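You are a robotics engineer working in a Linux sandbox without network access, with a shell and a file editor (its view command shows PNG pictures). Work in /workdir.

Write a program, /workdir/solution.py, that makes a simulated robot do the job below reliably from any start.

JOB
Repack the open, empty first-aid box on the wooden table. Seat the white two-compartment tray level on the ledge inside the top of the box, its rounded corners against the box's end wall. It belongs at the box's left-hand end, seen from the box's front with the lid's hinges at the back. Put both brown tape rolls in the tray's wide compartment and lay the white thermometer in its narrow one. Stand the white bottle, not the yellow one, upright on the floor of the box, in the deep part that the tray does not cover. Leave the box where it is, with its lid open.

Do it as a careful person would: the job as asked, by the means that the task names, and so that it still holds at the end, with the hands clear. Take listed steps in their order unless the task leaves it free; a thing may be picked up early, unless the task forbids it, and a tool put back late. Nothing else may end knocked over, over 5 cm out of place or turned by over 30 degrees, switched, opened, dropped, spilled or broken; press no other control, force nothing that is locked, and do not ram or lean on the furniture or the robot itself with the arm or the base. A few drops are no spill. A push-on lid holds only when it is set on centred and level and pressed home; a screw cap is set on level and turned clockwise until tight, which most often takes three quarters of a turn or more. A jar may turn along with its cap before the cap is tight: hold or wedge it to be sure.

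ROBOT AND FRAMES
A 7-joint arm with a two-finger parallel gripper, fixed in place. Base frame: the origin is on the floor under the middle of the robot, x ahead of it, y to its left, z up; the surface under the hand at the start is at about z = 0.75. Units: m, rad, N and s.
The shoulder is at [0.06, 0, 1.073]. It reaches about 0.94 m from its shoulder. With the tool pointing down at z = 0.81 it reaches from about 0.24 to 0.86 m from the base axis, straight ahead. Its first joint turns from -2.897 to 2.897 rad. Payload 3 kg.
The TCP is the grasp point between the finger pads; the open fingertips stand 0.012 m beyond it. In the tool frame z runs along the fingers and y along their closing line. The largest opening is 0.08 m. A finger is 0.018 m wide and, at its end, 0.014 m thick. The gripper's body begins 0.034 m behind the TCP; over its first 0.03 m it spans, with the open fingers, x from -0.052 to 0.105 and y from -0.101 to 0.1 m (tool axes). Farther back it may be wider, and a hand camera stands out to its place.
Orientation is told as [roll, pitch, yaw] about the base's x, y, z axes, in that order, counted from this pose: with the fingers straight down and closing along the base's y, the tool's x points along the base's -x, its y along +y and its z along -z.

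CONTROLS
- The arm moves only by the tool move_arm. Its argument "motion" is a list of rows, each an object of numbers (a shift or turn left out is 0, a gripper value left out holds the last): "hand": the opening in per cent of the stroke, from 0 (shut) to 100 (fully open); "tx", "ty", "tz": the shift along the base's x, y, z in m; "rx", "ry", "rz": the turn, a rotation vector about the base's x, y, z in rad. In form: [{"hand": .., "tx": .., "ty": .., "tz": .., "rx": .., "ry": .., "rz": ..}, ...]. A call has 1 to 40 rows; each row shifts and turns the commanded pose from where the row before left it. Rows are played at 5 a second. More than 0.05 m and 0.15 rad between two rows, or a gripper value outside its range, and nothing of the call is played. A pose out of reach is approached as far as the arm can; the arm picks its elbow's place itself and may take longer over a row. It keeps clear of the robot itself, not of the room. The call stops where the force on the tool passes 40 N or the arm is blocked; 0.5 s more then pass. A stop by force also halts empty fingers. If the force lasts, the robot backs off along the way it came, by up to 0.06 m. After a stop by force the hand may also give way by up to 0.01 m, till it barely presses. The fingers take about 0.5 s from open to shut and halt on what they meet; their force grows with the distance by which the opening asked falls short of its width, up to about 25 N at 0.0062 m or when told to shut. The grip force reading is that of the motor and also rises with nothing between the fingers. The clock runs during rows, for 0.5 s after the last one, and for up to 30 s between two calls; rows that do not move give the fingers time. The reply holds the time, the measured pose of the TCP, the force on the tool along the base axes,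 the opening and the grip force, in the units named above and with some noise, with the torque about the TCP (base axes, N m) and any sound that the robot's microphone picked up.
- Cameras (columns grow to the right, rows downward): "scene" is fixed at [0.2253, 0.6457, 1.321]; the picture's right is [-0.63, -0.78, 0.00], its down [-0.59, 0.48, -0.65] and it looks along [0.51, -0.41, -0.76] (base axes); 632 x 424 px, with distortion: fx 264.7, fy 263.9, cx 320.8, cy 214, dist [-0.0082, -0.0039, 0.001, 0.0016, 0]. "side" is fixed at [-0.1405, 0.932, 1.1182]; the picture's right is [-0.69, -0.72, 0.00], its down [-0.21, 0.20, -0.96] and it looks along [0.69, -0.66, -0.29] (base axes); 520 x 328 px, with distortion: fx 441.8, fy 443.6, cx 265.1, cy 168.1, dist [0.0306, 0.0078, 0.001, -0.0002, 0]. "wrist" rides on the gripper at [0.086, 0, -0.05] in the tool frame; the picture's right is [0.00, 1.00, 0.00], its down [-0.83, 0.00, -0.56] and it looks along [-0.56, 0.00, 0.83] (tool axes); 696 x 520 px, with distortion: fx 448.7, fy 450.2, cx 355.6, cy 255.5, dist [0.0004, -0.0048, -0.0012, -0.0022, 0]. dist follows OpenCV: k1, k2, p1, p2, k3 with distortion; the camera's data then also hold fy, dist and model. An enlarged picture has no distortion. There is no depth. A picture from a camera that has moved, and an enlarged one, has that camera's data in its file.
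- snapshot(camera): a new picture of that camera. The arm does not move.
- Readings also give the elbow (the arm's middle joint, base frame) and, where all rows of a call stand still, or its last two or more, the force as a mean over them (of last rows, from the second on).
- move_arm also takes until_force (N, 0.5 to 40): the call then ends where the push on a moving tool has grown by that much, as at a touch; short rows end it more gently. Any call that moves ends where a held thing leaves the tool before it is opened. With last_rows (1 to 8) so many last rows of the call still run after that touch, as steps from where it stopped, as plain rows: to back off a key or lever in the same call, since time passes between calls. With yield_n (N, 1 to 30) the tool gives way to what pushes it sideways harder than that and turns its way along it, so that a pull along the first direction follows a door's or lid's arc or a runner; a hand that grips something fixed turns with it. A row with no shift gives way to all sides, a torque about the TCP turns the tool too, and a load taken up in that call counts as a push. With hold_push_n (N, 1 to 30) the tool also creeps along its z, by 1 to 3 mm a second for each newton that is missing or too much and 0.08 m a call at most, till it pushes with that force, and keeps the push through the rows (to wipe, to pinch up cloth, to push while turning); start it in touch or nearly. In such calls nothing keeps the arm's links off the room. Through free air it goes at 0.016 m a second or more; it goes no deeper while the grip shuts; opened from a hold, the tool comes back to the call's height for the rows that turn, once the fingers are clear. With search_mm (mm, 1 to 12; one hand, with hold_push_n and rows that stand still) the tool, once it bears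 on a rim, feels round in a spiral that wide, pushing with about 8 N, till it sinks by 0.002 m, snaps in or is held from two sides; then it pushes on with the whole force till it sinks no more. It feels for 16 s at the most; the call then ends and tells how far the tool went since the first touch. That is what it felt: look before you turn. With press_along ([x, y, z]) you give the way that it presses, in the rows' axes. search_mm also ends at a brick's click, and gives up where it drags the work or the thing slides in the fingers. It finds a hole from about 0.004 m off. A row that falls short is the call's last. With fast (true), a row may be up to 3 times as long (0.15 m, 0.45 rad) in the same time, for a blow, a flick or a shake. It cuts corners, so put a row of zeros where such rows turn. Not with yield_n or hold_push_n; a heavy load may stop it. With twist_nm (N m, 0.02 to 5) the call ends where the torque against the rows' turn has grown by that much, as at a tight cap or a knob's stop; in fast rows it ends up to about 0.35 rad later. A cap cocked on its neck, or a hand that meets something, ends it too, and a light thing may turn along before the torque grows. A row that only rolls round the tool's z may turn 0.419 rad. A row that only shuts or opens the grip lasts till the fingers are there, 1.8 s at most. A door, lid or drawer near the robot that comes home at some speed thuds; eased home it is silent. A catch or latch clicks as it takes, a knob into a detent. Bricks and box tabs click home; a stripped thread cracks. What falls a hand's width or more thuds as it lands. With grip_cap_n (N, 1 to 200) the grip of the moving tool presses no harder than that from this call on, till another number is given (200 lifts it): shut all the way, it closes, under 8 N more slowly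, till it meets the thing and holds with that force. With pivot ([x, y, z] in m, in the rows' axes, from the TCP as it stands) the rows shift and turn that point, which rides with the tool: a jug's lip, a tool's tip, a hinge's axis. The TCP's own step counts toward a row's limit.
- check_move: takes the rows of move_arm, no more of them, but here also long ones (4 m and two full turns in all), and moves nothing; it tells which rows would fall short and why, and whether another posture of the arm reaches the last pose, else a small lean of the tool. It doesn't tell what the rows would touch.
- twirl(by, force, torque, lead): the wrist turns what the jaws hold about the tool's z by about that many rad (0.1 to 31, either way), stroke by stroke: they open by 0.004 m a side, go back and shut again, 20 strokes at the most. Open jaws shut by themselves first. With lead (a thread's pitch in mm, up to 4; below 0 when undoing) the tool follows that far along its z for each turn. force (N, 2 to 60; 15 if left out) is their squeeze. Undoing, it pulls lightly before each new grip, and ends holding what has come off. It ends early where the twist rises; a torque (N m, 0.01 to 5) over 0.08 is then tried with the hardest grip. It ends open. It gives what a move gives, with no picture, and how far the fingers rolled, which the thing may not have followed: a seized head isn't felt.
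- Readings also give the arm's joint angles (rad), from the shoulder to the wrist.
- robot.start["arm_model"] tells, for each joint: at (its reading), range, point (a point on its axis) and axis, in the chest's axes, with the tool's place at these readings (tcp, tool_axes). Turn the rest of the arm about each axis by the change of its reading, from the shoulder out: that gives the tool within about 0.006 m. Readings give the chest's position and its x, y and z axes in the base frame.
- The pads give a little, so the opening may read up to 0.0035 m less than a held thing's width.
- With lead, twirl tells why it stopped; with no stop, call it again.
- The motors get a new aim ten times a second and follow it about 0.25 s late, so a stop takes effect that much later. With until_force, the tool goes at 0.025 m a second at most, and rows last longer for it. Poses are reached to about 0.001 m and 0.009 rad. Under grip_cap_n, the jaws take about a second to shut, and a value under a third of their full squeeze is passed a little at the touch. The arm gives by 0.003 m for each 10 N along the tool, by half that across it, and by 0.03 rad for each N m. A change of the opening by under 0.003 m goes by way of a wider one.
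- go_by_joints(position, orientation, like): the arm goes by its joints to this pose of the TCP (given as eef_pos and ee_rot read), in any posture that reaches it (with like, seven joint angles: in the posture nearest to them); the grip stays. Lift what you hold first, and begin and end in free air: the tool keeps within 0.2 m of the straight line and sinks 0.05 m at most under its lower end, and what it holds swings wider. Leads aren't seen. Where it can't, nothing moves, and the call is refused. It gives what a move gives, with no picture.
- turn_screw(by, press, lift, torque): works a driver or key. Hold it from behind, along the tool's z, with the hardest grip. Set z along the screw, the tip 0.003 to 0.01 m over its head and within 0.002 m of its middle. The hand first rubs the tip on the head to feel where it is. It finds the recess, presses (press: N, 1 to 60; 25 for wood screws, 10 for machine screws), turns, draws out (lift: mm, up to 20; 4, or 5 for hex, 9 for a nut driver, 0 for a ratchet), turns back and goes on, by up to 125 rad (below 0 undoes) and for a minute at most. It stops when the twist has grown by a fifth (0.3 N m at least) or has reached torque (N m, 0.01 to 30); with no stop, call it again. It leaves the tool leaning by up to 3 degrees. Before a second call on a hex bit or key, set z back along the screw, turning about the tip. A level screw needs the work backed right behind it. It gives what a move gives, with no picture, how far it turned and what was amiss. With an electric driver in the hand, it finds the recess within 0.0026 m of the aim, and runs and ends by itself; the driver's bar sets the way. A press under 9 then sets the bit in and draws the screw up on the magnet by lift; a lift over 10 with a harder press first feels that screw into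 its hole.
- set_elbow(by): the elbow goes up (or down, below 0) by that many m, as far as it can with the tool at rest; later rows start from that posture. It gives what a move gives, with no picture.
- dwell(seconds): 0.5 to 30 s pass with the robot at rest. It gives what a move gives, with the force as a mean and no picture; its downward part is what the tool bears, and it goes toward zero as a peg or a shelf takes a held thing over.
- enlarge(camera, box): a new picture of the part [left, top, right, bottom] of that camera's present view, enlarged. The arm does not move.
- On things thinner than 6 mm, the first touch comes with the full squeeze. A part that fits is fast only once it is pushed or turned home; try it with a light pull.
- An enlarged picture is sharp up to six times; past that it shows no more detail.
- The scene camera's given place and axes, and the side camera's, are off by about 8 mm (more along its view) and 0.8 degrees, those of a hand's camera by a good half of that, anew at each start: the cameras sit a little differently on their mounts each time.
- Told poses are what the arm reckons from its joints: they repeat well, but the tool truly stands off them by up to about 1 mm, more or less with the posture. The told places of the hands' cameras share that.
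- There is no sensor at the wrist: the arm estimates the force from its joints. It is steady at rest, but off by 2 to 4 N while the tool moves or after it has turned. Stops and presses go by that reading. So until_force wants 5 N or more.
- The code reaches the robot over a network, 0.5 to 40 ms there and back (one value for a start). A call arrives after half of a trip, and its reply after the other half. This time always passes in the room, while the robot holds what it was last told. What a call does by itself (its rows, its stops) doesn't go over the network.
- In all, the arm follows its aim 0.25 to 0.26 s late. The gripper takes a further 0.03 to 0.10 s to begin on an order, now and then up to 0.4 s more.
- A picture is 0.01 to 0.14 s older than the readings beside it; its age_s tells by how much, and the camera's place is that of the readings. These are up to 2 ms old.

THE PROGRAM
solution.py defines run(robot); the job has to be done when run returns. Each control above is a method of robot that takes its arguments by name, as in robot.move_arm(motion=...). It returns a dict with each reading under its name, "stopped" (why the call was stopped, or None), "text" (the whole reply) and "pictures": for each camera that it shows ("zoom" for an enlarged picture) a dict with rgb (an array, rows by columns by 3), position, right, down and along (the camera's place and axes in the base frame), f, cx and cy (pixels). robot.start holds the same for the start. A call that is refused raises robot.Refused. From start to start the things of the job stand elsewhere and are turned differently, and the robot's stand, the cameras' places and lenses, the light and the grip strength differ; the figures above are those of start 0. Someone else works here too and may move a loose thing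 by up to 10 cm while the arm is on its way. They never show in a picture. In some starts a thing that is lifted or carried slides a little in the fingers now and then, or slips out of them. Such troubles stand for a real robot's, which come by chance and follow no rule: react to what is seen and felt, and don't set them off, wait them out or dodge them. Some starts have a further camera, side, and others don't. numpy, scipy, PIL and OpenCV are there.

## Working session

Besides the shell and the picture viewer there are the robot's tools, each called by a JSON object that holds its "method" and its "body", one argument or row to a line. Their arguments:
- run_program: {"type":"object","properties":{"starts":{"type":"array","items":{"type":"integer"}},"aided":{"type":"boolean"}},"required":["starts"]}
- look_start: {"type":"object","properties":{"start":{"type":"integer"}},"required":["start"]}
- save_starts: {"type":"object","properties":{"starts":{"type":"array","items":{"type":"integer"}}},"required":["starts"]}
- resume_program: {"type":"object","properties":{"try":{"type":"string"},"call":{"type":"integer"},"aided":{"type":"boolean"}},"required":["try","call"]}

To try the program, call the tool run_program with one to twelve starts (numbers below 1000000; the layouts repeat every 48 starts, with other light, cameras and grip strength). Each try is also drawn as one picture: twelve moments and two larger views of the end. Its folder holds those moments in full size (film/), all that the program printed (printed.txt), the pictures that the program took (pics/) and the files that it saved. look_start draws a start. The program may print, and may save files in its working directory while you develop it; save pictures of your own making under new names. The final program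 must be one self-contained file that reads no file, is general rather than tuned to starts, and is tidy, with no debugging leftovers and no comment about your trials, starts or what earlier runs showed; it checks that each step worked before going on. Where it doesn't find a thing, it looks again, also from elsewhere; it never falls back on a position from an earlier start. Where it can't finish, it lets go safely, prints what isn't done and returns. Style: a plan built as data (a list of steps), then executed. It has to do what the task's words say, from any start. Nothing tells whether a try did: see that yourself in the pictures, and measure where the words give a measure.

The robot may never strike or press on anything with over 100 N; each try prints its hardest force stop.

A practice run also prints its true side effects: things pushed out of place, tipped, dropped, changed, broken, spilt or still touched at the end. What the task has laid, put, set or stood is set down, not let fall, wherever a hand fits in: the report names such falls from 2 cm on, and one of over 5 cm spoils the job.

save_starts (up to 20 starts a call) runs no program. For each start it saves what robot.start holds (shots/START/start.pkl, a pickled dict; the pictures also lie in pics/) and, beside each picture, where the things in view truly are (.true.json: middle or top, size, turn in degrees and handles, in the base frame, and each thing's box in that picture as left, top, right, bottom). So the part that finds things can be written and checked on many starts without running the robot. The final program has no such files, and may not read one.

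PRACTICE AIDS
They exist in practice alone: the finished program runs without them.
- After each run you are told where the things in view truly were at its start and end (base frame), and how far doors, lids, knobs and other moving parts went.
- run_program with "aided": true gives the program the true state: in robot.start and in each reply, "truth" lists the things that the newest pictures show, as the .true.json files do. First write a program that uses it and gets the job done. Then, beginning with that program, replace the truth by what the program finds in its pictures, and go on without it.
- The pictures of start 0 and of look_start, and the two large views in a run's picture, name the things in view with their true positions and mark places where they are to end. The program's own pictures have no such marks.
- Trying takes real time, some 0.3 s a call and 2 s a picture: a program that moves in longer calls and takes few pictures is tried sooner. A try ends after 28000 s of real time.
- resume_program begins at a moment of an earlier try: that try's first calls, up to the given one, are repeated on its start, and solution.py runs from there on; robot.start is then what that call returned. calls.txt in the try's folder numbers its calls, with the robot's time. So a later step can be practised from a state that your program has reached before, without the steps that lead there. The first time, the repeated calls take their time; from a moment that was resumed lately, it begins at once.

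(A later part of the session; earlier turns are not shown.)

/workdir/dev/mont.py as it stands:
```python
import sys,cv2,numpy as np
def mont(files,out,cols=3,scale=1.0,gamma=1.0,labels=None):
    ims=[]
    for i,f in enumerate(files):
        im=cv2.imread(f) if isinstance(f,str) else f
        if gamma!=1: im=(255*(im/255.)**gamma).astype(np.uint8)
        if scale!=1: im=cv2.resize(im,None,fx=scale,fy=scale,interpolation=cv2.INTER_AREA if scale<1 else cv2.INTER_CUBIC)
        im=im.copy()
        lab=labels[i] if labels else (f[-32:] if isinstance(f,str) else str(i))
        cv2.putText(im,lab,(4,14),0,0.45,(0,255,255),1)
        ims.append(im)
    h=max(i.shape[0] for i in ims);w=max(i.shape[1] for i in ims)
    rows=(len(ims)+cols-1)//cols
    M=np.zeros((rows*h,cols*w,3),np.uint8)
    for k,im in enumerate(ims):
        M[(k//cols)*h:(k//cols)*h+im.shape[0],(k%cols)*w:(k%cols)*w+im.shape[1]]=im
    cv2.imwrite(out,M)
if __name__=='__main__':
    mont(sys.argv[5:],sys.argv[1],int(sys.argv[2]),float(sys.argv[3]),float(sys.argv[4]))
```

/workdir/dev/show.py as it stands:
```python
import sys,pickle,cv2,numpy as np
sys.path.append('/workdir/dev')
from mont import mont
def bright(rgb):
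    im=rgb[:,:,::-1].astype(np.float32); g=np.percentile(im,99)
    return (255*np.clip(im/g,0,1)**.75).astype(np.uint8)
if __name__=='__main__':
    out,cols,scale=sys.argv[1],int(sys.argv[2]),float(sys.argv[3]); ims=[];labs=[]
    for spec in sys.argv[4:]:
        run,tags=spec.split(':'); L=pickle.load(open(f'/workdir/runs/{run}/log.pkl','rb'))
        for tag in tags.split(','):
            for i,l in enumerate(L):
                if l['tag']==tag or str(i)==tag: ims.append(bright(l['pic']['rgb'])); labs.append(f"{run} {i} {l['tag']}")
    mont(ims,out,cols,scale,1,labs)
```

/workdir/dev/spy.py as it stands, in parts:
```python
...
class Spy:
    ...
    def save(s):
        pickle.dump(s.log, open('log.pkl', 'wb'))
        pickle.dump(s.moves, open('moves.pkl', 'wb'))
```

```bash
cd /workdir; cmp solution.py dev/final_v3.py && echo same; wc -l solution.py; ls runs | tail -30; sed -n 1,60p dev/lib.py
```

```text
same
1887 solution.py
038_start19
038_start2
038_start5
038_start7
039_start125
040_start125
041_start200
041_start201
041_start202
041_start203
041_start204
041_start205
041_start206
041_start207
041_start208
041_start209
041_start210
041_start211
042_start212
042_start213
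042_start214
042_start215
042_start216
042_start217
042_start218
042_start219
042_start220
042_start221
042_start222
042_start223
import glob,sys,pickle,time
sys.path.append('/workdir/dev')
exec(''.join(open(f).read() for f in sorted(glob.glob('/workdir/src/[0-9]*.py'))))
from spy import true_poses
from mont import mont
from show import bright
np.set_printoptions(suppress=True,precision=1,linewidth=200)
def tool_of(read):
    r=pose(*read['eef_pos'],*read['ee_rot'][::-1]); r[:3,:3]=r[:3,:3]@TOOL_DOWN; return r
def load(run):
    L=pickle.load(open(f'/workdir/runs/{run}/log.pkl','rb')); n=int(run.split('start')[1])
    try:
        s=pickle.load(open(f'/workdir/shots/{n}/start.pkl','rb')); lens=Lens(s['pictures']['wrist'],tool_of(s),s['grip_width'])
    except FileNotFoundError: lens=Lens(L[0]['pic'],tool_of(L[0]['read']),L[0]['read']['grip_width'])
    return L,lens
def view_of(l,lens): return View(l['pic'],lens,l['read']['grip_width'])
def truths(l,kind): return [T for k,T,r in true_poses(l['truth']) if k==kind]
def drawn(l,v,things,others=(),scale=1,plain=False):
    im=np.ascontiguousarray(bright(l['pic']['rgb']))
    im[~v.free]=im[~v.free]//2+np.array([60,0,0],np.uint8)
    if scale!=1: im=cv2.resize(im,None,fx=scale,fy=scale,interpolation=cv2.INTER_CUBIC)
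    for t in things:
        e=Edges(v,t,others,plain); o,f=e.offsets(3); f=f>.008; u=(v.project(e.points)+.5)*scale-.5
        for a,good in zip(u,f&(abs(o)<1.5)): cv2.circle(im,(int(a[0]*16),int(a[1]*16)),16,(0,255,0) if good else (0,0,255),-1,cv2.LINE_AA,4)
    return im
def err(t,T):
    d=inverse(T)@t.pose; return np.r_[d[:3,3]*1000, np.degrees(heading(d))]
```

```bash
cd /workdir; cat > /tmp/endm.py <<'E'
import glob,sys,numpy as np,cv2
from PIL import Image
sys.path.append('/workdir/dev')
from show import bright
ims=[]
for s in range(212,224):
    f=sorted(glob.glob(f'runs/042_start{s}/pics/*wrist.png'))[-1]
    im=np.ascontiguousarray(bright(np.array(Image.open(f).convert('RGB'))))
    im=cv2.resize(im,(522,390),interpolation=cv2.INTER_AREA)
    cv2.putText(im,str(s),(8,26),cv2.FONT_HERSHEY_SIMPLEX,.9,(255,0,0),2)
    ims.append(im)
Image.fromarray(np.vstack([np.hstack(ims[i:i+3]) for i in range(0,12,3)])).save('/tmp/end_212_223.png')
E
python3 /tmp/endm.py; for s in $(seq 212 223); do echo "== $s"; tail -n 3 runs/042_start$s/printed.txt | cut -c1-200; done
```

```text
== 212
The box is packed.
== 213
Setback: the tray has moved.
The box is packed.
== 214
Setback: the thermometer has moved.
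The box is packed.
== 215
The box is packed.
== 216
Setback: the thermometer has moved.
The box is packed.
== 217
The box is packed.
== 218
The box is packed.
== 219
The box is packed.
== 220
Setback: the thermometer has shifted in the fingers.
Setback: the thermometer has shifted in the fingers.
The box is packed.
== 221
Setback: the arm was held up (stopped in row 25: the held thing left the tool; the commanded pose is now the measured one).
Setback: the arm was held up (stopped in row 40: the held thing left the tool; the commanded pose is now the measured one).
The box is packed.
== 222
Setback: the thermometer has shifted in the fingers.
Setback: the arm was held up (stopped in row 3: the held thing left the tool; the commanded pose is now the measured one).
The box is packed.
== 223
The box is packed.
```

View /tmp/end_212_223.png

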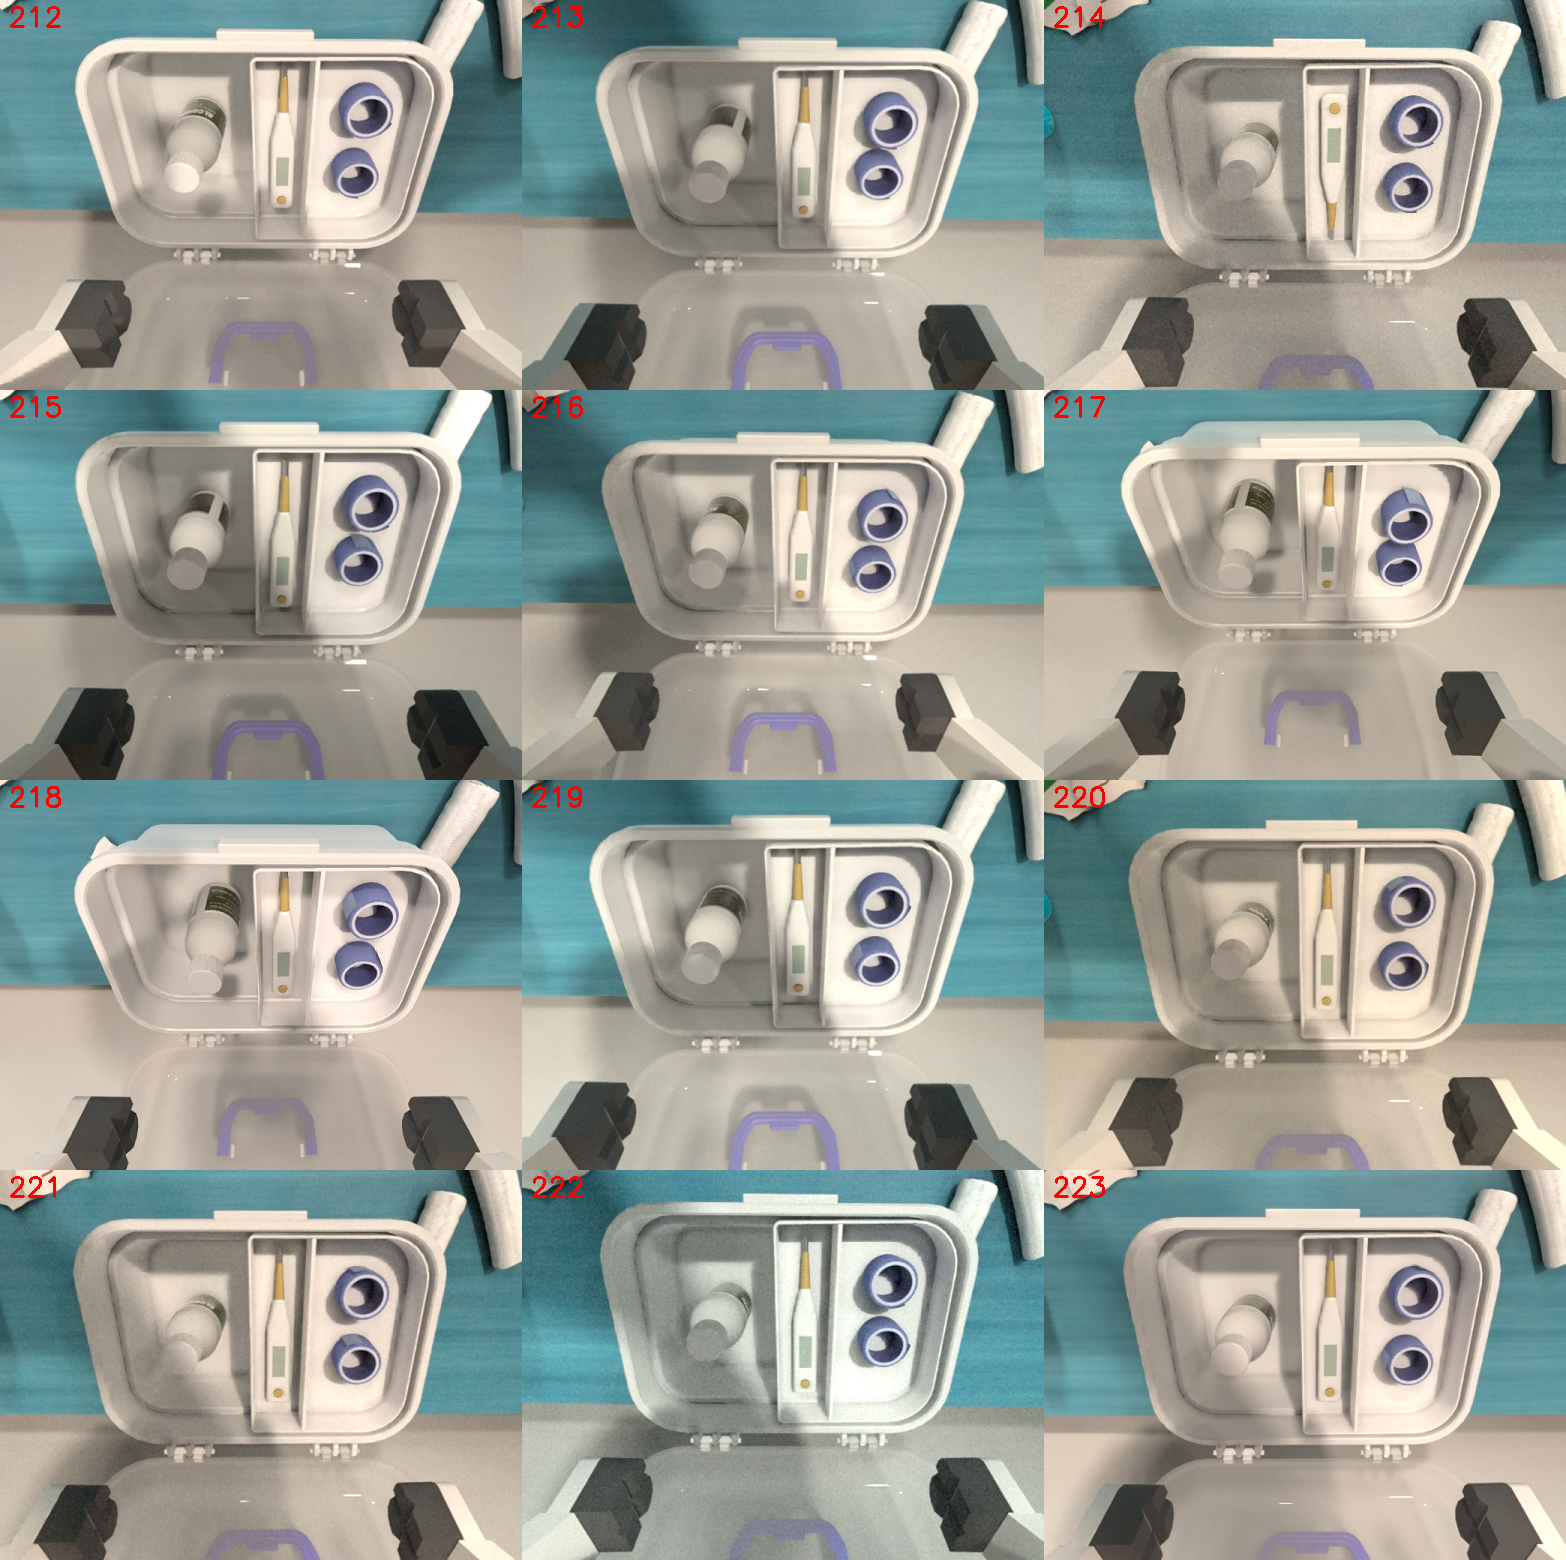

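```bash
cd /workdir; python3 -m py_compile solution.py && echo compiles; grep -nE '^(import|from) ' solution.py; echo ---; grep -nE 'open\(|pickle|imread|imwrite|np\.(load|save)|truth|\.json|debug|TODO|trial|earlier run' solution.py; echo ---; grep -n 'print(' solution.py; echo ---; sed -n 1,30p solution.py; echo ...; tail -n 90 solution.py; echo; grep -h Setback runs/041_start*/printed.txt runs/042_start*/printed.txt | sed 's/row [0-9]*/row N/' | sort | uniq -c
```

```text
compiles
7:from dataclasses import dataclass, field, replace
8:from functools import lru_cache, partial
9:from itertools import product
10:from typing import Callable
12:import cv2
13:import numpy as np
14:from scipy.ndimage import gaussian_filter1d, map_coordinates
15:from scipy.spatial.transform import Rotation
---
---
1758:            print(f"Setback: {why}.")
1875:            print(f"Setback: {why}.")
1887:    print("Not done: " + "; ".join(undone) + "." if undone else "The box is packed.")
---
"""Repack the first-aid box: seat the tray, fill it, and stand the white bottle beside it.

Things are found with the wrist camera by their colours and outlines, and the camera's seat on
the hand is calibrated on the way. Grips, goals and paths are chosen from candidates by reach and
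clearance. Poses are 4 x 4 matrices in the base frame; a thing's frame lies in the middle of its foot.
"""
from dataclasses import dataclass, field, replace
from functools import lru_cache, partial
from itertools import product
from typing import Callable

import cv2
import numpy as np
from scipy.ndimage import gaussian_filter1d, map_coordinates
from scipy.spatial.transform import Rotation

rad = np.radians
TABLE_Z = 0.75
TOOL_DOWN = np.diag([-1.0, 1.0, -1.0])


class Setback(Exception):
    """An attempt did not work out; the step may look again and start over."""


# ---------------------------------------------------------------------------------------------
# Poses
# ---------------------------------------------------------------------------------------------

def pose(x=0.0, y=0.0, z=0.0, yaw=0.0, pitch=0.0, roll=0.0):
...
    if scene.knows(name) and scene.knows(holder) and not scene.things[name].fallen:
        return Thing(KINDS[name], inverse(scene.things[holder].pose) @ scene.things[name].pose)
    return None


def tray_seated(scene):
    tray = seen_in(scene, "tray", "box")
    return tray is not None and (apart(tray.pose, pose(SEAT_X, 0, BOX_LEDGE)) < 0.004 and tilt(tray.pose) < rad(3)
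                                 and abs(heading(tray.pose)) < rad(4))


def in_compartment(name, left, right, scene):
    thing = seen_in(scene, name, "tray")
    if thing is None:
        return False
    low, high = thing.points.min(0), thing.points.max(0)
    return bool(left - 0.002 < low[0] and high[0] < right + 0.002 and max(-low[1], high[1]) < TRAY_HALF[1] + 0.001
                and abs(low[2] - TRAY_FLOOR) < 0.005)


def bottle_stands(scene):
    bottle = seen_in(scene, "bottle", "box")
    return bottle is not None and bool(bottle.upright and SEAT_X + TRAY_HALF[0] < bottle.middle[0] < BOX_WELL[0]
                                       and abs(bottle.middle[1]) < BOX_WELL[1] and bottle.pose[2, 3] < 0.01)


def hand_clear(scene):
    return scene.arm.pose[2, 3] > ABOVE_LID and scene.arm.radius(scene.arm.pose[:3, 3]) < 0.45


# ---------------------------------------------------------------------------------------------
# The plan
# ---------------------------------------------------------------------------------------------

@dataclass
class Step:
    """An action is repeated till its check holds; a vital step that stays undone ends the job."""
    text: str
    action: Callable
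    check: Callable
    vital: bool = False
    goes: int = 3


def packing(text, name, goals, check, vital=False):
    return Step(text, partial(pack, name, goals), check, vital, goes=40)


PREPARATION = [
    Step("find the tray", find_tray, lambda scene: "tray" in scene.things, vital=True),
    Step("find the box", lambda scene: scene.search("box"), lambda scene: scene.knows("box"), vital=True),
    Step("calibrate the camera", calibrate_closely, lambda scene: scene.calibrated, vital=True),
    Step("take stock of the table", take_stock, lambda scene: scene.table.bare.any()),
]
PACKING = [
    packing("seat the tray at the box's left end", "tray", seat_goals, tray_seated, vital=True),
    packing("put the first roll in the wide compartment", "first roll", roll_goals,
            partial(in_compartment, "first roll", -TRAY_HALF[0], DIVIDER_X)),
    packing("put the second roll in the wide compartment", "second roll", roll_goals,
            partial(in_compartment, "second roll", -TRAY_HALF[0], DIVIDER_X)),
    packing("lay the thermometer in the narrow compartment", "thermometer", thermometer_goals,
            partial(in_compartment, "thermometer", DIVIDER_X, TRAY_HALF[0])),
    packing("stand the white bottle in the deep part of the box", "bottle", bottle_goals, bottle_stands),
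]
LEAVING = Step("take the hand clear", withdraw, hand_clear)
SETBACKS_IN_A_ROW = 7


def execute(scene, step):
    setbacks = 0
    for _ in range(step.goes):
        if step.check(scene) or setbacks == SETBACKS_IN_A_ROW:
            break
        try:
            step.action(scene)
            setbacks = 0
        except (Setback, scene.arm.robot.Refused, ValueError, cv2.error) as why:
            print(f"Setback: {why}.")
            setbacks += 1
    return step.check(scene)


def run(robot):
    scene = Scene(robot)
    for step in PREPARATION + PACKING + PACKING:
        if not execute(scene, step) and step.vital:
            break
    execute(scene, LEAVING)
    undone = [step.text for step in PACKING + [LEAVING] if not step.check(scene)]
    print("Not done: " + "; ".join(undone) + "." if undone else "The box is packed.")

      7 Setback: the arm was held up (stopped in row N: the held thing left the tool; the commanded pose is now the measured one).
      4 Setback: the thermometer has moved.
      3 Setback: the thermometer has shifted in the fingers.
      3 Setback: the tray has moved.
```

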